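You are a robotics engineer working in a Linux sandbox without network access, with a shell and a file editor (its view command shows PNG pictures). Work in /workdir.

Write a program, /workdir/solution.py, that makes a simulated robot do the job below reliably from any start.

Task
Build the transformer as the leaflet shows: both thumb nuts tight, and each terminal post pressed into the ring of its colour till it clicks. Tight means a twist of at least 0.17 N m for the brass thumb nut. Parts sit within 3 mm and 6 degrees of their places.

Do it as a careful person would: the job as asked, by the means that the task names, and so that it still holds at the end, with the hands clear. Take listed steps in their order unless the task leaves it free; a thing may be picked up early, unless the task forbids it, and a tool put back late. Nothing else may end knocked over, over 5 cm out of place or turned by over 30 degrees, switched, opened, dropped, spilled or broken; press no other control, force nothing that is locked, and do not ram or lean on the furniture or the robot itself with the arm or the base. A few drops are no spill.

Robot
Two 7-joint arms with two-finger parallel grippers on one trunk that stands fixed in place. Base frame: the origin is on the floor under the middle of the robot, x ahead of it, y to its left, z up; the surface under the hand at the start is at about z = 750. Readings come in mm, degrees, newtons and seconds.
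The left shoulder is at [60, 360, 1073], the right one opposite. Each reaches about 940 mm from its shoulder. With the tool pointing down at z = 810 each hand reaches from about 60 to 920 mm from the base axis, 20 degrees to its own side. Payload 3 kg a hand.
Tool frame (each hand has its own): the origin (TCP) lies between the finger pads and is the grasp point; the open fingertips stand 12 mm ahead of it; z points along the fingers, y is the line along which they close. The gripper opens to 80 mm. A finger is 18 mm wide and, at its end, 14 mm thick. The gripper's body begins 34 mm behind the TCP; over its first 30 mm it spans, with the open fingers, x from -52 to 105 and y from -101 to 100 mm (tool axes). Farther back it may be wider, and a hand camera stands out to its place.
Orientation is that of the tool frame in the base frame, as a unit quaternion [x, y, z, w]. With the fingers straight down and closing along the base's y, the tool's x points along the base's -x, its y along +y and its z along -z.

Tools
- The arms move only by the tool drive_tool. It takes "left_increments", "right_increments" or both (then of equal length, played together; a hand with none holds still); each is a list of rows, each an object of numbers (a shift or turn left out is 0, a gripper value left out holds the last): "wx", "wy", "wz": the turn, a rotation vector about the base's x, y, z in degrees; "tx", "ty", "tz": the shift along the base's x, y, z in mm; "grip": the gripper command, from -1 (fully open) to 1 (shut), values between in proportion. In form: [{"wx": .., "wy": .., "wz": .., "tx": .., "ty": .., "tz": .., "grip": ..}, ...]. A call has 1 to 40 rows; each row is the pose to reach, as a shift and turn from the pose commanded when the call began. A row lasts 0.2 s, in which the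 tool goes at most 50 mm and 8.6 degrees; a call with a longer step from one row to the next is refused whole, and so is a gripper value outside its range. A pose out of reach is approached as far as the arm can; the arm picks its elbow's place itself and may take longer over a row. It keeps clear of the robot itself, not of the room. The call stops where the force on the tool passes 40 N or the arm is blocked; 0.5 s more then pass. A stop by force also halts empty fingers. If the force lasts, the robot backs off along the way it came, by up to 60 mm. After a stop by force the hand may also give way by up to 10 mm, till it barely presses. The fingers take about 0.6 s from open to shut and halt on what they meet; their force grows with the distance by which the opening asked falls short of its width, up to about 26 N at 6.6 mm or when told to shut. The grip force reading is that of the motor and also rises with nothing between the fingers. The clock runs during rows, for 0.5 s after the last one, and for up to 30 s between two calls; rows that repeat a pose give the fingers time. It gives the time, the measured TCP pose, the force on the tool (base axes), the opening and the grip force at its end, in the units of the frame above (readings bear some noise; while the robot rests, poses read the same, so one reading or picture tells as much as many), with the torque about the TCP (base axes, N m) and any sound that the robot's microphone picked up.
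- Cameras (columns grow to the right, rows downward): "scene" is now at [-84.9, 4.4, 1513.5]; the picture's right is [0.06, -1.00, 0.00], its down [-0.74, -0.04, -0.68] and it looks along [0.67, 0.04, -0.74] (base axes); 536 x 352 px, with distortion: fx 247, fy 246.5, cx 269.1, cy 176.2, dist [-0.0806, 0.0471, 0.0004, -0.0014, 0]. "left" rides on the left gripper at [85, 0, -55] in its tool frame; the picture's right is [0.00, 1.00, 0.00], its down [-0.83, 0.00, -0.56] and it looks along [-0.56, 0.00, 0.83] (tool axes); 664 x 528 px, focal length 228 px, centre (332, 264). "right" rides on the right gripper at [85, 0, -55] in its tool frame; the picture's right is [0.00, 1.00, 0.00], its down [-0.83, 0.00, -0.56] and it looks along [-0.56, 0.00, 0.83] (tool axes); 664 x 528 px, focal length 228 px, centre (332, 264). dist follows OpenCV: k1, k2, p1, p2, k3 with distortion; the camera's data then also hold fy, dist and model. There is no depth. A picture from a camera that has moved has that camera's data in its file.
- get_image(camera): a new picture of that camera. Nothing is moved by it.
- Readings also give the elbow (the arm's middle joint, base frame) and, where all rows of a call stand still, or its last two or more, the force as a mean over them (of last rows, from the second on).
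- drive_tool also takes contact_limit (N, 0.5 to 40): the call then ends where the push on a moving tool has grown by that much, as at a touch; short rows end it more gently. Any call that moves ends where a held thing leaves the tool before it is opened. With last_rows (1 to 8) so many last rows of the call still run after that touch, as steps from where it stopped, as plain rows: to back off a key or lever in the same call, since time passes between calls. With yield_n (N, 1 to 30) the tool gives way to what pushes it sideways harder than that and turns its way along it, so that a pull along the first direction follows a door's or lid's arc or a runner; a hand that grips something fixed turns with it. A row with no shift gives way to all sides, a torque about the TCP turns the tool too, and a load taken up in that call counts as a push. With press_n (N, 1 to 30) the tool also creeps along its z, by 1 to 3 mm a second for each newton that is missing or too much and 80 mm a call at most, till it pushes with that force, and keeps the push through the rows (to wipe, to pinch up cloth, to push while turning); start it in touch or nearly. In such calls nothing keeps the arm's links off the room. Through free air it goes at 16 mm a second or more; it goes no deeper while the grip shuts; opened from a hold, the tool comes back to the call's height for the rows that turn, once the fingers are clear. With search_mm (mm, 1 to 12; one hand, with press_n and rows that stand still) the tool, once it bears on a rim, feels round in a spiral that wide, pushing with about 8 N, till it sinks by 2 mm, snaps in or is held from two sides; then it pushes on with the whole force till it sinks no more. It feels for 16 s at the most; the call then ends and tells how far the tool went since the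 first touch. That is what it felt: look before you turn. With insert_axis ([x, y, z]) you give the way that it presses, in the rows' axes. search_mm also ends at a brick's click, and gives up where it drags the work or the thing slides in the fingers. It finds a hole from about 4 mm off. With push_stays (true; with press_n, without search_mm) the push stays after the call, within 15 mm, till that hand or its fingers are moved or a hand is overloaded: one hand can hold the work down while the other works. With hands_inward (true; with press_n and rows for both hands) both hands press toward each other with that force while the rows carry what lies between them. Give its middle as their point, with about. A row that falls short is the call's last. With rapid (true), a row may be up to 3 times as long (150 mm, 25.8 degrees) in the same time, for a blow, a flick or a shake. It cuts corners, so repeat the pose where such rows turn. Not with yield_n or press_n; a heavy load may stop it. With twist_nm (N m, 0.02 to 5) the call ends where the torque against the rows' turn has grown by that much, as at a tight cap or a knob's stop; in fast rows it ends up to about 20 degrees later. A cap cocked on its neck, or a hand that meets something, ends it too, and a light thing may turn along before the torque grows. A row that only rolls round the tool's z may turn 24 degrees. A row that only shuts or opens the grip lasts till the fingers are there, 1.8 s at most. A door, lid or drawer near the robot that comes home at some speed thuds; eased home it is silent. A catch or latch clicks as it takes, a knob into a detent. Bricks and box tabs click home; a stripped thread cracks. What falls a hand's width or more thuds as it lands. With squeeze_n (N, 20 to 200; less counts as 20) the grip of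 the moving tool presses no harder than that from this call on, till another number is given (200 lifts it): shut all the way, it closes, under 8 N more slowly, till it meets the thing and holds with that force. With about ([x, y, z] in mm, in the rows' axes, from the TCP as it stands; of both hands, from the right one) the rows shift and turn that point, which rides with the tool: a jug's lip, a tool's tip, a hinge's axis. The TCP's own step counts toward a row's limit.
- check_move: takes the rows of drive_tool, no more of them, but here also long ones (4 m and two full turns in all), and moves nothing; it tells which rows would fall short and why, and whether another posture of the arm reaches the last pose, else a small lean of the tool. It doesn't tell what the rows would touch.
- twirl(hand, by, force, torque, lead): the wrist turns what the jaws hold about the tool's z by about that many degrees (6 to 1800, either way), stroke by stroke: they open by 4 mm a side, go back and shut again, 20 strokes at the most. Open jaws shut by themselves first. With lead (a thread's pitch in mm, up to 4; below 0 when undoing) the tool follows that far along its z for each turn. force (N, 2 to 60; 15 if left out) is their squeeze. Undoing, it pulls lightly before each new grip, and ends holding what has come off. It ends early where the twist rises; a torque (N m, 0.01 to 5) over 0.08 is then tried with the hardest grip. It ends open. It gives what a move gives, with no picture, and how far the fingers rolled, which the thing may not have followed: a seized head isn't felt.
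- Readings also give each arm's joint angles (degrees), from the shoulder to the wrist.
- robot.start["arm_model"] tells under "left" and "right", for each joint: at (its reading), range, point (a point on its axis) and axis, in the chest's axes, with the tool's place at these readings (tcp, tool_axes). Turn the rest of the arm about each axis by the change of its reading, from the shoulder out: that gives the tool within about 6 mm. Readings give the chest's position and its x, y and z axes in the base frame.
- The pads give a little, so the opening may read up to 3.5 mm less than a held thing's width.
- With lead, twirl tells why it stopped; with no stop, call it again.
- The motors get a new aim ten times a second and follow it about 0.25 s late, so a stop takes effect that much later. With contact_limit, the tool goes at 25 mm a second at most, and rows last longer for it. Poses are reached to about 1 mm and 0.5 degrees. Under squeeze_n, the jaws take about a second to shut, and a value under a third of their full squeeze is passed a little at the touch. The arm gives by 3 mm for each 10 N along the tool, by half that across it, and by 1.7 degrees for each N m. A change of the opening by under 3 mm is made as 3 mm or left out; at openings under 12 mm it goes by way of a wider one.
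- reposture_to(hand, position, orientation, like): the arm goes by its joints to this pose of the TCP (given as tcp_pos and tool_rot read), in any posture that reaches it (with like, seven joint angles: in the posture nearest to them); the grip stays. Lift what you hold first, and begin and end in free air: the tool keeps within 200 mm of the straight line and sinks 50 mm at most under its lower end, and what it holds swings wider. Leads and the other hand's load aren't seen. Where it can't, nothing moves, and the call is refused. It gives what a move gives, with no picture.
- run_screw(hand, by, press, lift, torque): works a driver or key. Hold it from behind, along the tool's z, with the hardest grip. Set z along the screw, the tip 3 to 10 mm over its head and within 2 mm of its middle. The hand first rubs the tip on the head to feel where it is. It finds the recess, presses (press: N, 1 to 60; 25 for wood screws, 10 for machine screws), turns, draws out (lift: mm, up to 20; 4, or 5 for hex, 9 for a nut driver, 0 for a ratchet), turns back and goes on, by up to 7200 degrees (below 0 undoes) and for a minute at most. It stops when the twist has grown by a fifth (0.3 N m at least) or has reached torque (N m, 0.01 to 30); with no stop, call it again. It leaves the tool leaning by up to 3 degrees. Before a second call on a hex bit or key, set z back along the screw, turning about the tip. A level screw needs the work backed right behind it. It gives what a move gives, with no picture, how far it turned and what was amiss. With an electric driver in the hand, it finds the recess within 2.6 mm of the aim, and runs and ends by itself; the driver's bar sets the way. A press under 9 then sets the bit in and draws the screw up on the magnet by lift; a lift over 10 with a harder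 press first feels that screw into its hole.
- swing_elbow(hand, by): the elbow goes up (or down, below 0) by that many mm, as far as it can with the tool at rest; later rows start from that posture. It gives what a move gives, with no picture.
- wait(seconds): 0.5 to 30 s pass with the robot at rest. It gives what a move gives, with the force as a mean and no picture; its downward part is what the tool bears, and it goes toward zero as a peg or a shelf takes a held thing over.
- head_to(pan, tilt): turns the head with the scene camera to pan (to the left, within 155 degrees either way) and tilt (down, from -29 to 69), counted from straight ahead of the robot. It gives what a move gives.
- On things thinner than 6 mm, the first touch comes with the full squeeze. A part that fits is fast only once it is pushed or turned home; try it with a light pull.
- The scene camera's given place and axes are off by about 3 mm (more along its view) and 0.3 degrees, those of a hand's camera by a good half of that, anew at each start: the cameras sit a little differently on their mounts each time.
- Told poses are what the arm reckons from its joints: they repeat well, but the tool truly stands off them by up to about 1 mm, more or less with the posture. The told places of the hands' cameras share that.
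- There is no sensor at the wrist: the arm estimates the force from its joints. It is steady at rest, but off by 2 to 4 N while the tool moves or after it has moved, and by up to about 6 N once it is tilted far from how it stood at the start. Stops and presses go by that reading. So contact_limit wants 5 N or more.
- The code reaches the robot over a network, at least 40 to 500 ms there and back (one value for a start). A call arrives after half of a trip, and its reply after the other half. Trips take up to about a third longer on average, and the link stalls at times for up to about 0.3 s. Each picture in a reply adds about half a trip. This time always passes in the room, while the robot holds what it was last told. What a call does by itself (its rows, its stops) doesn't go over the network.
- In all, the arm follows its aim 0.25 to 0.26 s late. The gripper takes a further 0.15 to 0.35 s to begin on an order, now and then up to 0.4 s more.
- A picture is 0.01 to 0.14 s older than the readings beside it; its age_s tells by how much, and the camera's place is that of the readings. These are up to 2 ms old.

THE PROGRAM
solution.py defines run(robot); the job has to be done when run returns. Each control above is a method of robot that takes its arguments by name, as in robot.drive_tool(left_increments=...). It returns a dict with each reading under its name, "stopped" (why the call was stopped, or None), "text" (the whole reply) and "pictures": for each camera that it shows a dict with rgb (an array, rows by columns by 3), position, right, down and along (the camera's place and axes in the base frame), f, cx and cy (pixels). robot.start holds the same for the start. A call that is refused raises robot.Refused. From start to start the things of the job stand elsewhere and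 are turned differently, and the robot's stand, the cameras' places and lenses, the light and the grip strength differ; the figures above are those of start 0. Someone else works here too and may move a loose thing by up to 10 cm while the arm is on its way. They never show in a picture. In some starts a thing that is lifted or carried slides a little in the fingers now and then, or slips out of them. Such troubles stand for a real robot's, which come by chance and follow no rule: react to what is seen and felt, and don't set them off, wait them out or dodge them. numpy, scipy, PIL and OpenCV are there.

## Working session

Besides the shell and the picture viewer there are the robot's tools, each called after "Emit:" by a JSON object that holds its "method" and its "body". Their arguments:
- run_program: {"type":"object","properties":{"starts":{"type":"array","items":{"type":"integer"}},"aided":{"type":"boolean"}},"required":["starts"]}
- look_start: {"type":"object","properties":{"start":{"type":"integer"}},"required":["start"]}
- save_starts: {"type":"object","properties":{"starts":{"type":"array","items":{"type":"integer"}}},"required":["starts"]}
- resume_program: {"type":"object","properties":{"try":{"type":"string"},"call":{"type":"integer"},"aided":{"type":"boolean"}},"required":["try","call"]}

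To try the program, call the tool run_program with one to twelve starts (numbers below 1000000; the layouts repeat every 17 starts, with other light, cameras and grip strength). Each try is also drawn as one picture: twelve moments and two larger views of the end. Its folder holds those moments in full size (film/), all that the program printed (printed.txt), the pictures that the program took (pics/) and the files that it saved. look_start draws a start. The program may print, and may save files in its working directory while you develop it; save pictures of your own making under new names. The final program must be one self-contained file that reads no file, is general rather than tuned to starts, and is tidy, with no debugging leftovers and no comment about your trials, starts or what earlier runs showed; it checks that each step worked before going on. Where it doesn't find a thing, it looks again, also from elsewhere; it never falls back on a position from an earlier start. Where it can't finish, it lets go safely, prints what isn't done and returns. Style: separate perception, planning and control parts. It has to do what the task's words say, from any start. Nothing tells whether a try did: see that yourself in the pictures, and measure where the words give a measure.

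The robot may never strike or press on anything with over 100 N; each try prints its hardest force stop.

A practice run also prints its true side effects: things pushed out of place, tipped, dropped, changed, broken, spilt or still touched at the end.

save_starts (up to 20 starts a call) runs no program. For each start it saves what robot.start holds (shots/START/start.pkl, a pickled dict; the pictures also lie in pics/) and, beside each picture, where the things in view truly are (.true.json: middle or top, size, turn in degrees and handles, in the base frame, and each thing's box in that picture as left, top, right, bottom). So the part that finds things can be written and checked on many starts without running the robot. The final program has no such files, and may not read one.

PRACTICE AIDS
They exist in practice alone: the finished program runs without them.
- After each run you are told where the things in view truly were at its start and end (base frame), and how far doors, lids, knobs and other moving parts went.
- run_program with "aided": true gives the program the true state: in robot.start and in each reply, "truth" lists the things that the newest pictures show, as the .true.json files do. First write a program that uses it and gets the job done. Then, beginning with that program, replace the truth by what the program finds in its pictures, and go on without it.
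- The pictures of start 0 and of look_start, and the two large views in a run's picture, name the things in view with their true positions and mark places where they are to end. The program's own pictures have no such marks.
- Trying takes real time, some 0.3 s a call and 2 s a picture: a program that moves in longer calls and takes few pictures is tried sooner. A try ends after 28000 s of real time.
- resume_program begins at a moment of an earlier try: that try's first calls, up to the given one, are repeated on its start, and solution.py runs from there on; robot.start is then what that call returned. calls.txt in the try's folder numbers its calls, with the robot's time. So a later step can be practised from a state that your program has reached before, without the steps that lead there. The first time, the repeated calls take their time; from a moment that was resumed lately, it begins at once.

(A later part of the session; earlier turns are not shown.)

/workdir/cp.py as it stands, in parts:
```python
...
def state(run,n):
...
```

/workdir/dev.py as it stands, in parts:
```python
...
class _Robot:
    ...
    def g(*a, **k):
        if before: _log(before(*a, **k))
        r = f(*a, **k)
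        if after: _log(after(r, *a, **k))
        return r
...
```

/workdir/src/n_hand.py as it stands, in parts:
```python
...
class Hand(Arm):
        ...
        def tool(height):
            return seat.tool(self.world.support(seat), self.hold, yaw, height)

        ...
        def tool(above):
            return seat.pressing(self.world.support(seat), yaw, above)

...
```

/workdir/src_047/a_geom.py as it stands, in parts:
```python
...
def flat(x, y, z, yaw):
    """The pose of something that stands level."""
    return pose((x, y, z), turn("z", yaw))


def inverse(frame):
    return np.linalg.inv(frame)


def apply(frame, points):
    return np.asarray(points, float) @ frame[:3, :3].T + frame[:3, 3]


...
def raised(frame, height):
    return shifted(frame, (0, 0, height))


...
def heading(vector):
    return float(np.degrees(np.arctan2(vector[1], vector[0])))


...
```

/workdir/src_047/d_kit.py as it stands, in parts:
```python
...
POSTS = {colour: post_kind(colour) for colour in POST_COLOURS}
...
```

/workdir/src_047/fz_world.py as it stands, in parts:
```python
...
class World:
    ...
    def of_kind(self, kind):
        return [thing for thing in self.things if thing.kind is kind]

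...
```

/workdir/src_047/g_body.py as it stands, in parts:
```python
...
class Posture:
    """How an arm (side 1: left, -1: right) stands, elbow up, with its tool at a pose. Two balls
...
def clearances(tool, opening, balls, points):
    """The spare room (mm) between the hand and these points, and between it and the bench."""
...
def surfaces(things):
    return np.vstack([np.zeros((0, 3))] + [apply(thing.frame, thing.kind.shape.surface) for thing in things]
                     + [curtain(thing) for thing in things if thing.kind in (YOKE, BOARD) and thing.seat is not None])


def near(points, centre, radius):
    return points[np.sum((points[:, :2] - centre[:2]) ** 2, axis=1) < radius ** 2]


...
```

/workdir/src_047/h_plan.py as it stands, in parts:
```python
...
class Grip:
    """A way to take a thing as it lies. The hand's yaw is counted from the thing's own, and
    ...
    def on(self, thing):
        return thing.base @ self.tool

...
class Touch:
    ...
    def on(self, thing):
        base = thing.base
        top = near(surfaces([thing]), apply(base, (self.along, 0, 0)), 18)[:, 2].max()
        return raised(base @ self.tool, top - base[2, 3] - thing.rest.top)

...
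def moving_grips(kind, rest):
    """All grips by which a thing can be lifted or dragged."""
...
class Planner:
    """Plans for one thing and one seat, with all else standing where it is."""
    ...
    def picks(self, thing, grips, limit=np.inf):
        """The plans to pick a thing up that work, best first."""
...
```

```bash
cd /workdir && cat src/d_kit.py src/g_body.py
```

```text
# ----------------------------------------------------------------------------
# The kit. A part's origin lies in the middle of the face that it sits on, its
# x runs along its length and its z points up when it is in its place.
# ----------------------------------------------------------------------------

LIMB_X, LIMB_HALF, LIMB_SHOULDER, LIMB_TOP = 35.0, 10.8, 92.2, 95.0
ROD_X, ROD_TOP, THREAD_END = 76.0, 141.0, 123.0
BOARD_THICKNESS, BLOCK_HEIGHT = 8.0, 12.0
POST_HEIGHT, PIN_LENGTH, POST_RADIUS = 20.0, 10.0, 7.3
SOCKET_X = (-44.0, -22.0, 0.0, 22.0, 44.0)
POST_COLOURS = ("black", "red", "yellow", "green", "blue")
AS_BUILT, ON_SIDE, ON_END, OVERTURNED = np.eye(3), turn("x", 90), turn("y", 90), turn("x", 180)


class Rest:
    """A way in which a shape lies on a level; it looks the same after a turn by `period`."""

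    def __init__(self, shape, rotation, period):
        shift = -rotation @ shape.middle
        shift[2] = -(shape.corners @ rotation.T)[:, 2].min()
        self.pose, self.period = pose(shift, rotation), period
        self.upright, self.level = rotation is AS_BUILT, abs(rotation[2, 2]) > 0.5
        self.top = apply(self.pose, shape.prisms[0].corners)[:, 2].max()


class Kind:
    """A kind of thing: its shape, its colours, and the ways in which and levels on which it may lie,
    the usual ones first. The accent, (colours, corners), is a patch that tells its two ends apart."""

    def __init__(self, name, shape, colours, rests, accent=None, levels=(TABLE,)):
        self.name, self.shape, self.colours, self.accent, self.levels = name, shape, colours, accent, levels
        self.rests = [Rest(shape, *rest) for rest in rests]
        self.height, self.large = shape.corners[:, 2].max(), shape.radius > 30


def holes(xs, z, radius, count=16):
    return sum((circle(x, 0, z, radius, count) for x in xs), NO_EDGES)


def ring_kind(name, height, colours):
    shape = Shape([Prism(box_section(25, 25, 9), 0, height, spacing=2)],
                  rectangle(11.35, 11.35, height, corner=1) + rectangle(11.35, 11.35, 0, corner=1))
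    return Kind(name, shape, colours, [(AS_BUILT, 90), (ON_SIDE, 180)])


def post_kind(colour):
    shape = Shape([Prism(round_section(POST_RADIUS, count=24), 0, POST_HEIGHT, spacing=1.2, bevel=0.25),
                   Prism(round_section(2.8, count=12), -PIN_LENGTH, 0, rims=("bottom",), spacing=1.0, bevel=0.25)])
    colours = {"black": ("black", "steel", "dark"), "yellow": ("yellow", "brass")}.get(colour, (colour,))
    return Kind(colour + " post", shape, colours, [(ON_END, 360), (OVERTURNED, 1)], (("brass", "yellow"), shape.prisms[1].corners))


CORE = Kind("core", Shape(
    [Prism(box_section(94.4, 44.5, 4.5), 0, 6.4, sides=False, spacing=3),
     Prism(box_section(68, 20), 6, 28, rims=(), sides=False)]
    + [Prism(box_section(LIMB_HALF, LIMB_HALF, 0, x), 30, LIMB_SHOULDER, rims=("top",), spacing=2) for x in (-LIMB_X, LIMB_X)]
    + [Prism(round_section(2.8, x, 24), 30, ROD_TOP - 2, rims=(), spacing=3) for x in (-ROD_X, ROD_X)],
    rectangle(9.2, 9.2, LIMB_TOP, x=-LIMB_X, spacing=1) + rectangle(9.2, 9.2, LIMB_TOP, x=LIMB_X, spacing=1)
    + holes((-ROD_X, ROD_X), ROD_TOP, 1.8, 24) + holes((-ROD_X, ROD_X), THREAD_END, 2.9, 24)),
    ("slate", "steel", "black"), [(AS_BUILT, 180)])
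SPACER = ring_kind("spacer", 10, ("moss",))
COPPER_COIL = ring_kind("copper coil", 24, ("copper", "sheen"))
TAPED_COIL = ring_kind("taped coil", 20, ("yellow", "brass"))
YOKE = Kind("yoke", Shape([Prism(box_section(86, 11), 0, 16, rims=("top",), spacing=3, bevel=0.1)], holes((-ROD_X, ROD_X), 16, 3.3)),
            ("steel", "slate", "black", "white"), [(AS_BUILT, 180)])
SLEEVE = Kind("sleeve", Shape([Prism(round_section(9.85), 0, 14, bevel=0.2)]),
              ("white", "steel"), [(AS_BUILT, 1), (ON_SIDE, 180)])
BOARD = Kind("board", Shape([Prism(box_section(89, 24, 4), 0, BOARD_THICKNESS, rims=("top",), sides=False, spacing=3, bevel=0.3)],
                            holes((-ROD_X, ROD_X) + SOCKET_X, BOARD_THICKNESS, 3.2) + holes(SOCKET_X, BOARD_THICKNESS, 10.4, 24)),
             ("brown",) + POST_COLOURS, [(AS_BUILT, 360)],
             (("white", "steel"), box_corners((-30, 52), (-20, -13), [BOARD_THICKNESS])), (TABLE + BLOCK_HEIGHT, TABLE))
NUT = Kind("nut", Shape([Prism(round_section(12.3), 4.3, 14, bevel=0.3),
                         Prism(round_section(7.7), 0, 4.3, rims=("bottom",), sides=False, bevel=0.3)],
                        circle(0, 0, 14, 3.3) + circle(0, 0, 0, 3.3)),
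           ("brass", "yellow"), [(AS_BUILT, 1), (OVERTURNED, 1), (ON_SIDE, 360)])
POSTS = {colour: post_kind(colour) for colour in POST_COLOURS}
RACK = Kind("rack", Shape([Prism(box_section(100, 18, 3), 0, 14, rims=("top",), sides=False, spacing=3)],
                          holes((-80, -40, 0, 40, 80), 14, 3.5)), ("pale",), [(AS_BUILT, 180)])
BLOCK = Kind("block", Shape([Prism(box_section(60, 12), 0, BLOCK_HEIGHT)]), ("pale",), [(AS_BUILT, 180)])
KIT = [CORE, BOARD, YOKE, RACK] + [TAPED_COIL, COPPER_COIL] * 2 + [SPACER] * 4 + [SLEEVE, NUT] * 2 + list(POSTS.values())


class Thing:
    """One thing on the bench. Its frame is None while its place is not known; once it is built in,
    its seat is its pose in the core's axes. A board that lies face down has the frame of an upright one."""

    def __init__(self, kind, frame=None, rest=None, quality=0.0):
        self.kind, self.frame, self.rest, self.quality = kind, frame, rest, quality
        self.seat = self.lost_at = None
        self.face_down, self.false_spots = False, []

    @property
    def middle(self):
        return apply(self.frame, self.kind.shape.middle)

    @property
    def base(self):
        """The level pose under its middle, at the height of its lowest point."""
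        return flat(*self.middle[:2], apply(self.frame, self.kind.shape.corners)[:, 2].min(),
                    heading(self.frame[:3, :3] @ self.rest.pose[0, :3]))

    @property
    def tilted(self):
        return angle_between(self.frame[:3, :3] @ self.rest.pose[2, :3], UP) > 0.5

    @property
    def perched(self):
        """Whether it has come to lie or to lean on some other thing."""
        return self.tilted or all(abs(self.base[2, 3] - level) > 1 for level in self.kind.levels)

    def at(self, base):
        return Thing(self.kind, base @ self.rest.pose, self.rest)

    def lose(self, point):
        """If it was not seen from close by since it was last lost, this place was a false lead."""
        if self.lost_at is None:
            self.lost_at = point
        else:
            self.false_spots.append(point)
        self.frame = self.seat = None


# ----------------------------------------------------------------------------
# Planning: what the arm reaches and what the hand clears
# ----------------------------------------------------------------------------

UPPER_ARM, FOREARM, FOREARM_KINK, WRIST_OFFSET, HAND_LENGTH = 326.6, 392.8, 12.1, 88.0, 207.2
WRIST_BULGE, WRIST_RADIUS = 75.0, 82.0
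FULL_OPENING, PAD_MIDDLE, FINGERTIP, PALM = 80.0, 3.5, 12.0, 34.0


def square_to(vector, axis):
    vector = vector - axis * (vector @ axis)
    return vector / max(norm(vector), 1e-9)


class Posture:
    """How an arm (side 1: left, -1: right) stands, elbow up, with its tool at a pose. Two balls
    stand for its wrist, as the forearm bulges to one side there."""

    def __init__(self, side, tool):
        self.shoulder = shoulder = np.array([60.0, side * 360.0, 1073.0])
        axis = tool[:3, 2]
        self.wrist = flange = tool[:3, 3] - HAND_LENGTH * axis
        for _ in range(4):
            self.stretch = norm(self.wrist - shoulder)
            along = (self.wrist - shoulder) / self.stretch
            cosine = (self.stretch ** 2 + FOREARM ** 2 - UPPER_ARM ** 2) / (2 * self.stretch * FOREARM)
            rise = np.arccos(min(cosine, 1.0)) + np.radians(FOREARM_KINK)
            back = square_to(UP, along) * np.sin(rise) - along * np.cos(rise)
            offset = square_to(back, axis)
            self.wrist = flange + WRIST_OFFSET * offset
        self.balls = np.array([self.wrist, self.wrist + WRIST_BULGE * np.cross(axis, offset)])
        self.bend = angle_between(back, -axis)
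        self.crossing = -side * flange[1]
        self.roll = wrap(side * heading(offset @ tool[:3, :3]) + 45) - 45
        self.yaw = 180 + heading(flange - shoulder) + side * self.roll

    def swivel(self, elbow):
        """By how many degrees an elbow has swung aside from straight up."""
        along = (self.wrist - self.shoulder) / norm(self.wrist - self.shoulder)
        return angle_between(square_to(elbow - self.shoulder, along), square_to(UP, along))

    @property
    def strain(self):
        """0 well within the arm's range, rising toward its limits and infinite beyond."""
        rooms = np.array([(714 - self.stretch) / 35, (self.stretch - 280) / 50, self.bend / 37,
                          (118 - self.roll) / 20, (self.roll + 205) / 60, (300 - self.crossing) / 150])
        return np.inf if rooms.min() < 0 else float(25 * np.sum(np.maximum(1 - rooms, 0) ** 2))


def solid(xs, ys, zs, margin, pitch=0.0):
    """A box in tool axes, as its frame, its half sizes and the room that it wants."""
    corners = box_corners(xs, ys, zs)
    return pose(corners.mean(axis=0), turn("y", pitch)), np.ptp(corners, axis=0) / 2, margin


@functools.lru_cache(None)
def hand_solids(opening):
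    """Six boxes for the body, camera and wrist, then three for each finger."""
    solids = [solid((-20, 20), (-95, 95), (-44, -PALM), 2.5), solid((-22, 22), (-102, 102), (-112, -42), 4),
              solid((-52, -20), (-19, 19), (-85, -44), 3), solid((79, 106), (-14, 14), (-80, -54), 4, -34),
              solid((26, 89), (-12, 12), (-92, -80), 1, -23), solid((-48, 48), (-48, 48), (-270, -112), 12)]
    for side in (-1, 1):
        for near, far, zs in ((0, 14, (-6, FINGERTIP)), (2, 21, (-20, -6)), (4, 28, (-PALM, -20))):
            solids.append(solid((-9, 9), (side * (opening / 2 + near), side * (opening / 2 + far)), zs, 1.2))
    frames, halves, margins = map(np.array, zip(*solids))
    corners = np.array([apply(frame, half * box_corners(*[(-1, 1)] * 3)) for frame, half in zip(frames, halves)])
    return frames, halves, margins, corners


def clearances(tool, opening, balls, points):
    """The spare room (mm) between the hand and these points, and between it and the bench."""
    frames, halves, margins, corners = hand_solids(round(opening))
    lowest = apply(tool, corners)[..., 2].min(axis=1) - TABLE
    bench = min(lowest[:6].min() - 2, lowest[6:].min() + 2, balls[:, 2].min() - TABLE - WRIST_RADIUS)
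    local = apply(inverse(tool), points)
    local = local[np.all(abs(local - (25, 0, -125)) < (120, 135, 170), axis=1)]
    outside = np.maximum(abs((local - frames[:, None, :3, 3]) @ frames[:, :3, :3]) - halves[:, None], 0)
    hand = np.min(np.sqrt(np.min(np.sum(outside ** 2, axis=2), axis=1, initial=900)) - margins)
    return min(hand, np.min(cdist(points, balls), initial=1e3) - WRIST_RADIUS), bench


def gap_to(shape, frame, points):
    """How near these points come to the box round a shape; below 0, how deep they lie in it."""
    local = apply(inverse(frame), points)
    beyond = np.maximum(shape.corners.min(axis=0) - local, local - shape.corners.max(axis=0))
    return float(np.min(norm(np.maximum(beyond, 0), axis=1) + np.minimum(beyond.max(axis=1), 0), initial=1e3))


def curtain(thing):
    """Points from the rim of an overhanging thing down to the bench, which keep a hand from under it."""
    rim = apply(thing.frame, thing.kind.shape.prisms[0].rims.points[::3])
    return np.vstack([rim - drop * UP for drop in np.arange(16, rim[:, 2].max() - TABLE, 16)])


def surfaces(things):
    return np.vstack([np.zeros((0, 3))] + [apply(thing.frame, thing.kind.shape.surface) for thing in things]
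                     + [curtain(thing) for thing in things if thing.kind in (YOKE, BOARD) and thing.seat is not None])


def near(points, centre, radius):
    return points[np.sum((points[:, :2] - centre[:2]) ** 2, axis=1) < radius ** 2]


def pose_cost(side, tool, opening, points):
    """How awkward a pose is for an arm; infinite if it is out of reach or hits something."""
    posture = Posture(side, tool)
    strain = posture.strain
    if strain == np.inf:
        return np.inf
    room, bench = clearances(tool, opening, posture.balls, points)
    return np.inf if min(room, bench) < 0 else strain + 0.6 * max(6 - room, 0) ** 2


def sweep(side, start, end):
    """Poses from start to end, turning the way round that the wrist allows."""
    ends = []
    for tool in (start, end):
        yaw, roll, lean = Rotation.from_matrix(tool[:3, :3] @ turn("x", 180)).as_euler("ZXY", degrees=True)
        expected = Posture(side, tool).yaw
        ends.append(np.r_[tool[:3, 3], expected + wrap(yaw - expected), lean, roll])
    change = ends[1] - ends[0]
    count = int(max(norm(change[:2]) / 20, norm(change[3:]) / 4)) + 1
    return [pose(step[:3], hand_down(*step[3:])) for step in np.linspace(*ends, count + 1)[1:]]


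def bare_detour(start, end, radius, points):
    """A spot to go by, so that a carried thing is over other things as little as may be."""
    spots = level_grid(np.arange(380.0, 800, 30), np.arange(-420.0, 421, 30), 0)[..., :2].reshape(-1, 2)
    spots = np.vstack([(start + end) / 2, spots])
    tree, costs = KDTree(points[:, :2]), 0
    for fixed in (start, end):
        way = spots[:, None] + np.linspace(0, 1, 24)[:, None] * (fixed - spots)[:, None]
        costs += norm(fixed - spots, axis=1) * (1 + 6 * np.mean(tree.query(way)[0] < radius + 12, axis=1))
    return spots[np.argmin(costs)]


def routes(side, start, end, opening, points, load=None):
    """Ways that lead up from start, across and to above end, clear of the points; the best first.
    A load, (shape, hold), is carried low, and over the bare bench where there is a choice."""
    def in_reach(tool):
        posture = Posture(side, tool)
        return posture.stretch < 716 and posture.crossing < 300

    def at(tool, height):
        return raised(tool, height - tool[2, 3])

    def floor(tool):
        close = near(points, tool[:3, 3], 330)
        for height in np.arange(TABLE + 45, TABLE + 350, 15):
            lifted = at(tool, height)
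            room, bench = clearances(lifted, opening, Posture(side, lifted).balls, close)
            if load:
                room = min(room, gap_to(load[0], lifted @ load[1], close))
                bench = min(bench, apply(lifted @ load[1], load[0].corners)[:, 2].min() - TABLE)
            if room > 10 and bench > 30:
                return height
        return np.inf

    def upright(tool):
        return pose(tool[:3, 3], hand_down(180))

    near_by = pose((480, side * 200, start[2, 3]), hand_down(180))
    detours = [[], [near_by], [upright(start)], [upright(end)], [upright(start), near_by, upright(end)]]
    if load:
        halfway = sweep(side, start, end)
        spot = bare_detour(start[:2, 3], end[:2, 3], min(load[0].radius, 40), points)
        detours.insert(0, [pose((*spot, start[2, 3]), halfway[len(halfway) // 2][:3, :3])])
    for detour in detours:
        stops = [start] + detour + [end]
        tools = [start] + [tool for one, other in zip(stops, stops[1:]) for tool in sweep(side, one, other)]
        heights = ndimage.maximum_filter1d([floor(tool) for tool in tools], 3)
        heights = np.minimum(np.maximum.accumulate(heights), np.maximum.accumulate(heights[::-1])[::-1])
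        heights[[0, -1]] = np.maximum(heights[[0, -1]], (start[2, 3], end[2, 3]))
        steps = np.arange(len(tools))
        heights = np.max(heights - (30 if load else 12) * abs(steps - steps[:, None]), axis=1)
        if heights.max() < np.inf and all(in_reach(at(*stop)) for stop in zip(tools[1:], heights[1:])):
            way = [at(*stop) for stop in zip(tools, heights)]
            yield way[:-1:2] + way[-1:]
```

```bash
cd /workdir && ./ev 049_start1787 | tail -22; cat cp.py; cat rs.py; grep -n "class Thing" -A75 src/f_find.py
```

```text
 perched green post q0.39 None
TROUBLE there is no way to get at a green post
SURVEY green post q0.39 missing ['green post']
 follow rack 120 False q0.82 [ 635.4 -241.1 750. ] 100.2 rest0
 perched green post q0.45 [631.4 15.7 903.2] -143.4
 follow green post 50 False q0.45 [623.3 9.7 896. ] -143.4 rest0
 follow green post 220 False q0.45 [623.3 9.7 896. ] -143.4 rest0
TROUBLE the green post is not where it was
 follow rack 120 False q0.60 [ 635.9 -241.1 750. ] 100.2 rest0
SURVEY green post q0.45 missing ['green post']
 follow rack 120 False q0.74 [ 635.7 -241.4 750. ] 100.2 rest0
 perched green post q0.45 None
TROUBLE there is no way to get at a green post
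SURVEY green post q0.45 missing ['green post']
 follow rack 120 False q0.59 [ 636.4 -241.6 750. ] 100.1 rest0
 perched green post q0.45 None
TROUBLE there is no way to get at a green post
 follow rack 120 False q0.57 [ 635.4 -241.3 750. ] 100.2 rest0
SURVEY green post q0.45 missing ['green post']
 follow rack 120 False q0.81 [ 635.6 -240.9 750. ] 100.1 rest0
 perched green post q0.45 None
TROUBLE there is no way to get at a green post
from load import *
import os
def pic(run,n):
    "n: number of the call in log.txt"
    imgs=[(int(m.group(1)),m.group(2)) for m in re.finditer(r'#(\d+) image (\w+)',open(f'/workdir/runs/{run}/log.txt').read())]
    fs=[f for f in sorted(glob.glob(f'/workdir/runs/{run}/pics/*.png'),key=lambda f:int(os.path.basename(f).split('_')[0])) if not os.path.basename(f).startswith('000')]
    if len(fs)!=len(imgs): fs=fs[len(fs)-len(imgs):]
    f=fs[[i for i,_ in imgs].index(n)]
    p=json.load(open(f[:-4]+'.json')); p['rgb']=cv2.imread(f)[:,:,::-1]
    return p
def state(run,n):
    S,bare=pickle.load(open(f'/workdir/runs/{run}/states.pkl','rb')); st=S[n]; w=World()
    for t,(f,r,s,q) in zip(w.things,st['things']): t.frame,t.rest,t.seat,t.quality=f,None if r is None else t.kind.rests[r],s,q
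    w.fixtures=[Thing(BLOCK,f,BLOCK.rests[0]) for f in st['fixtures']]
    if bare is not None:
        m=w.bench=BenchMap.__new__(BenchMap); m.grid=area_grid(BENCH_AREA,MAP_STEP,TABLE); m.bare=bare[0] if isinstance(bare,tuple) else bare
        m.room=ndimage.distance_transform_edt(m.bare)*MAP_STEP; w.first_map=m; L=m._leaflets(m.bare)
        m.points=bare[1] if isinstance(bare,tuple) else m._points(np.where(L>0,L,CLUTTER_HEIGHT*(np.maximum.accumulate(m.bare,axis=1)&~m.bare)))
    return w,st
def view(run,n):
    w,st=state(run,n); mount,wood,aim,op,held,hold=st['hands'][st['hand']]
    return View(pic(run,n),op,mount,wood),w,(None if held is None else w.things[held]),hold
def crop(p,box=(150,60,514,400),z=1.5):
    return cv2.resize(gam(p['rgb'][box[1]:box[3],box[0]:box[2],::-1]),None,fx=z,fy=z,interpolation=cv2.INTER_CUBIC)[::-1,::-1]
if __name__=='__main__':
    ns=sys.argv[2:]; tile([crop(pic(sys.argv[1],int(n)),z=1.2 if len(ns)>4 else 1.7) for n in ns],3 if len(ns)>4 else 2)
# rs.py RUN n : writes resume.py for the state at ADVANCE after #n (n>0: at picture n); prints the call number to resume at
import sys,pickle,zlib,base64,re
run,n=sys.argv[1],int(sys.argv[2])
S,bare=pickle.load(open(f'/workdir/runs/{run}/states.pkl','rb'))
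st=S[-n] if -n in S else S[n]
open('/workdir/resume.py','w').write('\nRESUME = %r\n'%base64.b64encode(zlib.compress(pickle.dumps((n,st,bare)))).decode())
log=open(f'/workdir/runs/{run}/log.txt').read()
t=[m.group(2) for m in re.finditer(r'#(\d+) t(\d+)',log) if int(m.group(1))<=n][-1]; print('time',t)
print([l for l in open(f'/workdir/runs/{run}/calls.txt') if re.search(rf'\b{t}\.\d|\b{int(t)-1}\.[5-9]',l)][:6])
```

```bash
cd /workdir && grep -n -E "perched|held thing left|ADVANCE.*green|no way" runs/049_start1787/log.txt | cut -c1-140 | sed -n 1,24p; cat load.py
```

```text
159:  #113 t203 r 18r  [493.8  43.1 810.4] F [ 1.1  0.  -0.8] op 17.1 J 50 31 -7 118 6 32 52 STOP stopped in row 5 (right hand): the held th
160:TROUBLE the right arm was stopped: stopped in row 5 (right hand): the held thing left the tool; the commanded pose is now the measured o
470:  #321 t581 r 8r  [617.6  20.1 926.5] F [ 1.   0.7 -0.1] op 36.7 J 32 31 3 97 -2 53 -47 STOP stopped in row 6 (right hand): the held thi
471:TROUBLE the right arm was stopped: stopped in row 6 (right hand): the held thing left the tool; the commanded pose is now the measured o
887:ADVANCE after #648 the green post
904:ADVANCE after #662 the green post
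916:  #672 t1806 r 27r  [576.2  -5.1 885.3] F [-0.2  0.6 -1.5] op 0.0 J 16 25 18 120 -5 23 -17 STOP stopped in row 25 (right hand): the held
917:TROUBLE the right arm was stopped: stopped in row 25 (right hand): the held thing left the tool; the commanded pose is now the measured 
939:ADVANCE after #688 the green post
977: perched green post q0.60 [616.9  79.6 763.2] -108.5
978:TROUBLE there is no way to get at a green post
998:ADVANCE after #733 the green post
1036: perched green post q0.62 [615.6  80.3 763.2] -101.2
1037:TROUBLE there is no way to get at a green post
1057:ADVANCE after #778 the green post
1095: perched green post q0.62 [615.8  80.  763.2] -104.2
1096:TROUBLE there is no way to get at a green post
1116:ADVANCE after #823 the green post
1154: perched green post q0.39 [626.5  17.6 905.2] -132.7
1182:ADVANCE after #875 the green post
1220: perched green post q0.48 [680.9 -16.7 849.2] -125.4
1248:ADVANCE after #927 the green post
1289: perched green post q0.39 [641.3   8.8 883.2] -92.3
1290:TROUBLE there is no way to get at a green post
import glob,pickle,json,sys
for _f in sorted(glob.glob('/workdir/src/*.py')): exec(compile(open(_f).read(),_f,'exec'))
np.set_printoptions(precision=2,suppress=True,linewidth=160)
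def gam(im,g=0.7): return (255*(np.clip(im,0,255)/255.)**g).astype('u1')
def draw(view,edges_list,z=4,pad=15,size=None):
    P=[view.project(e.points) for e in edges_list]; A=np.vstack(P)
    lo=np.maximum(np.floor(A.min(0)-pad),0).astype(int); hi=np.minimum(np.ceil(A.max(0)+pad),[664,528]).astype(int)
    if (hi-lo).min()<5: lo=np.array([0,0]);hi=np.array([664,528])
    if size: z=size/max(hi-lo)
    im=gam(cv2.resize(view.rgb[lo[1]:hi[1],lo[0]:hi[0],::-1],None,fx=z,fy=z,interpolation=cv2.INTER_CUBIC))
    for p,c in zip(P,[(255,0,255),(255,255,0),(0,255,0),(0,0,255)]*9):
        for q in p: cv2.circle(im,tuple(np.clip(np.round(((q-lo+.5)*z-.5)*16),-1e6,1e6).astype(int)),18,c,-1,shift=4)
    return im[::-1,::-1]
def tile(ims,n,name='v.png'):
    h=max(i.shape[0] for i in ims); w=max(i.shape[1] for i in ims)
    out=np.zeros((h*((len(ims)+n-1)//n),w*n,3),'u1')
    for k,i in enumerate(ims): out[k//n*h:k//n*h+i.shape[0],k%n*w:k%n*w+i.shape[1]]=i
    cv2.imwrite(name,out)
def shots(run):
    return [(c,o['tag'],o['pictures'][c],o['read'][c+'_opening'],o) for c,o in pickle.load(open(f'runs/{run}/shots.pkl','rb'))]
```

```bash
cd /workdir && sed -n 968,977p runs/049_start1787/log.txt | cut -c1-120; cat > t93.py <<'E'
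from cp import *
import time
w,st=state('049_start1787',-688)
core=w.core.frame; print(core[:3,3],heading(core[:,0]))
post=w.of_kind(POSTS['green'])[0]
post.rest=post.kind.rests[0]
fr=flat(0,0,756,0)@post.rest.pose
print(fr)
import itertools
def mk(x,y,yaw): 
    post.frame=core@flat(x,y,6.4,yaw)@post.rest.pose
p=np.array([616.9,79.6,763.2]); print('in core axes',apply(inverse(core),p), -108.5-heading(core[:,0]))
E
OMP_NUM_THREADS=1 python3 t93.py; python3 cp.py 049_start1787 714 717 720 2>&1 | tail -2; grep -n "image" runs/049_start1787/log.txt | awk -F'[#: ]+' '$1>940 && $1<980' 
```

```text
 block
 follow rack 120 True q0.60 [ 636.  -241.2  750. ] 100.1 rest0
 review missing ['green post'] 
  #718 t1902 l 25r  [ 470.   519.2 1070.5] F [ 0.6 -2.  -0.9] op 79.5 J -5 -19 -15 139 -6 60 -17 
  #720 t1908 r 21r  [ 585.3 -150.3  960.3] F [-0.2 -1.  -0.2] op 79.8 J 15 11 7 122 -2 47 23 
  #721 image right
 block
 follow rack 120 True q0.60 [ 635.8 -240.9  750. ] 100.2 rest0
 review missing ['green post'] 
 perched green post q0.60 [616.9  79.6 763.2] -108.5
[646.4   17.36 750.  ] -97.67428181967911
[[  0.     0.     1.   -10.  ]
 [  0.     1.     0.     0.  ]
 [ -1.     0.     0.   763.24]
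 [  0.     0.     0.     1.  ]]
in core axes [-57.74 -37.54  13.2 ] -10.82571818032089
         ~~~~~~~~~~~~~~~~~~~~~~~~~^^^
ValueError: 714 is not in list
942:  #692 image left
944:  #694 image left
946:  #696 image left
948:  #698 image left
951:  #701 image right
953:  #703 image right
955:  #705 image right
957:  #707 image right
961:  #711 image right
967:  #716 image left
973:  #721 image right
```

```bash
cd /workdir && cat > t93.py <<'E'
from cp import *
import time
w,st=state('049_start1787',-688)
core=w.core.frame
post=w.of_kind(POSTS['green'])[0]
rest=post.rest=post.kind.rests[0]
class G2(Grip):
    def __init__(s,kind,rest,yaw,lean,skew,roll,along,gap,lift):
        Grip.__init__(s,kind,rest,yaw,lean,skew,roll,along,gap)
        s.tool=raised(s.tool,lift); s.laying=raised(s.laying,lift); s.hold=inverse(s.laying)@rest.pose; s.bite-=lift; s.lift=lift; s.cost+=3*lift
extra=[g for g in (G2(post.kind,rest,*way) for way in itertools.product(range(0,360,90),(-50,-56,-61,-65,28,35,42),(0,-15,15,-28,28),(0,),(0,-4,4),(7,3),(0,3,6))) if g.bite>4]
print(len(extra))
for x,y,yaw in [(-57.7,-37.5,-11)]+[(x,y,yaw) for x in (-85,-50,0) for y in (-38,-30) for yaw in (0,45,90)]+[(-85,0,90),(-50,37,0),(-88,35,0)]:
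    post.frame=core@flat(x,y,6.4,yaw)@rest.pose
    P=Planner(w,post,None)
    a=P.picks(post,moving_grips(post.kind,rest),1); b=P.picks(post,extra,1)
    f=lambda ps:[(p.side,p.grip.yaw,p.grip.lean,p.grip.skew,getattr(p.grip,'lift',0),round(p.grip.bite,1),round(p.cost)) for p in ps[:1]]
    print(x,y,yaw,f(a),f(b))
E
OMP_NUM_THREADS=1 python3 t93.py
```

```text
Still running in the background as job /tmp/bash_jobs.1000/09269417121d (pid 15855).
```

```bash
sleep 120; cat /tmp/bash_jobs.1000/09269417121d/stdout
```

```text
(no output)
```

```bash
kill -- -$(cat /tmp/bash_jobs.1000/09269417121d/pid); cd /workdir; cat /tmp/bash_jobs.1000/09269417121d/stdout; cat > t94.py <<'E'
from cp import *
import time
w,st=state('049_start1787',-688)
core=w.core.frame
post=w.of_kind(POSTS['green'])[0]
rest=post.rest=post.kind.rests[0]
post.frame=core@flat(-57.7,-37.5,6.4,-11)@rest.pose
P=Planner(w,post,None)
pts=np.vstack([near(P.points,post.middle,400),surfaces([post])]); print(len(pts))
for lean in (-42,-50,-56,-61,-65):
  for yaw in (90,270):
    for lift in (0,3,6):
        g=Grip(post.kind,rest,yaw,lean,gap=3); tool=raised(g.on(post),lift)
        if tool[0,2]<0: continue
        t=time.time()
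        print(lean,yaw,lift,round(g.bite-lift,1),[(round(Posture(s,tool).strain,1),np.round(clearances(tool,g.opening,Posture(s,tool).balls,pts),1)) for s in (1,-1)],round(time.time()-t,3))
E
OMP_NUM_THREADS=1 timeout 100 python3 -u t94.py
```

```text
8395
-42 90 0 13.0 [(13.3, array([-4. ,  9.9])), (0.0, array([-4. ,  9.9]))] 0.011
-42 90 3 10.0 [(13.5, array([-4. , 12.9])), (0.0, array([-4. , 12.9]))] 0.009
-42 90 6 7.0 [(13.7, array([-4. , 15.9])), (0.0, array([-4. , 15.9]))] 0.009
-50 90 0 13.0 [(4.1, array([-4.,  9.])), (0.0, array([-4.,  9.]))] 0.008
-50 90 3 10.0 [(4.3, array([-4., 12.])), (0.0, array([-4., 12.]))] 0.007
-50 90 6 7.0 [(4.4, array([-4., 15.])), (0.0, array([-4., 15.]))] 0.007
-56 90 0 13.0 [(0.6, array([-2.9,  1.6])), (0.0, array([-2.9,  1.6]))] 0.007
-56 90 3 10.0 [(0.7, array([-4. ,  4.6])), (0.0, array([-4. ,  4.6]))] 0.007
-56 90 6 7.0 [(0.7, array([-2.1,  7.6])), (0.0, array([-2.1,  7.6]))] 0.007
-61 90 0 13.0 [(0.0, array([-1.2, -4.6])), (0.0, array([-1.2, -4.6]))] 0.007
-61 90 3 10.0 [(0.0, array([-1.2, -1.6])), (0.0, array([-1.2, -1.6]))] 0.007
-61 90 6 7.0 [(0.0, array([0.1, 1.4])), (0.0, array([0.1, 1.4]))] 0.007
-65 90 0 13.0 [(0.0, array([-1.2, -9.4])), (0.0, array([-1.2, -9.4]))] 0.007
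-65 90 3 10.0 [(0.0, array([-1.2, -6.4])), (0.0, array([-1.2, -6.4]))] 0.007
-65 90 6 7.0 [(0.0, array([-0. , -3.4])), (0.0, array([-0. , -3.4]))] 0.007
```

```bash
cd /workdir && python3 lint.py | grep -v foreign; ./build.sh dev.py; sed -n '/def resists/,$p' src/n_hand.py
```

```text
undefined set()
unused names set()
unused attrs set()
long lines 0 lines 2440
    def resists(self, seat, torque):
        """Whether the nut between the open jaws bears this twist."""
        place = self.aim
        self.move(place @ flat(0, 0, 0, -15))
        self.set_opening(0)
        if self.opening < 18:
            raise Lost(seat.part)
        stopped = self.move(self.aim @ flat(0, 0, 0, PROOF_ROLL), swing=2, twist_nm=torque)
        self.set_opening(NUT_OPENING)
        self.move(place)
        return "torque" in (stopped or "")

    def tighten(self, seat, hold, yaw, fully):
        """Turn a nut till it just bears, or fully: till the hardest grip slips on it and it
        has stood the test of its twist twice running."""
        def tool():
            return seat.tool(self.world.support(seat), hold, yaw, seat.height + 0.5)

        self.go(raised(tool(), LOOK_HEIGHT), NUT_OPENING)
        self.sight_core()
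        self.go_through(raised(tool(), 22), step=15)
        self.settle(tool(), 0.6)
        if fully:
            place, wrist, tests = self.aim, self.joints[6], []
            while tests[-2:] != [True, True]:
                if len(tests) == 12:
                    raise Trouble("the nut does not come tight")
                self.twirl(180, force=60, torque=0.6)
                self.move(self.aim @ flat(0, 0, 0, (wrist - self.joints[6]) / 2), place)
                tests.append(self.resists(seat, TIGHT))
        else:
            self.run_down(seat, 900, 0.07)
        seat.snug, seat.tight = True, fully
        self.let_go(NUT_OPENING)
```

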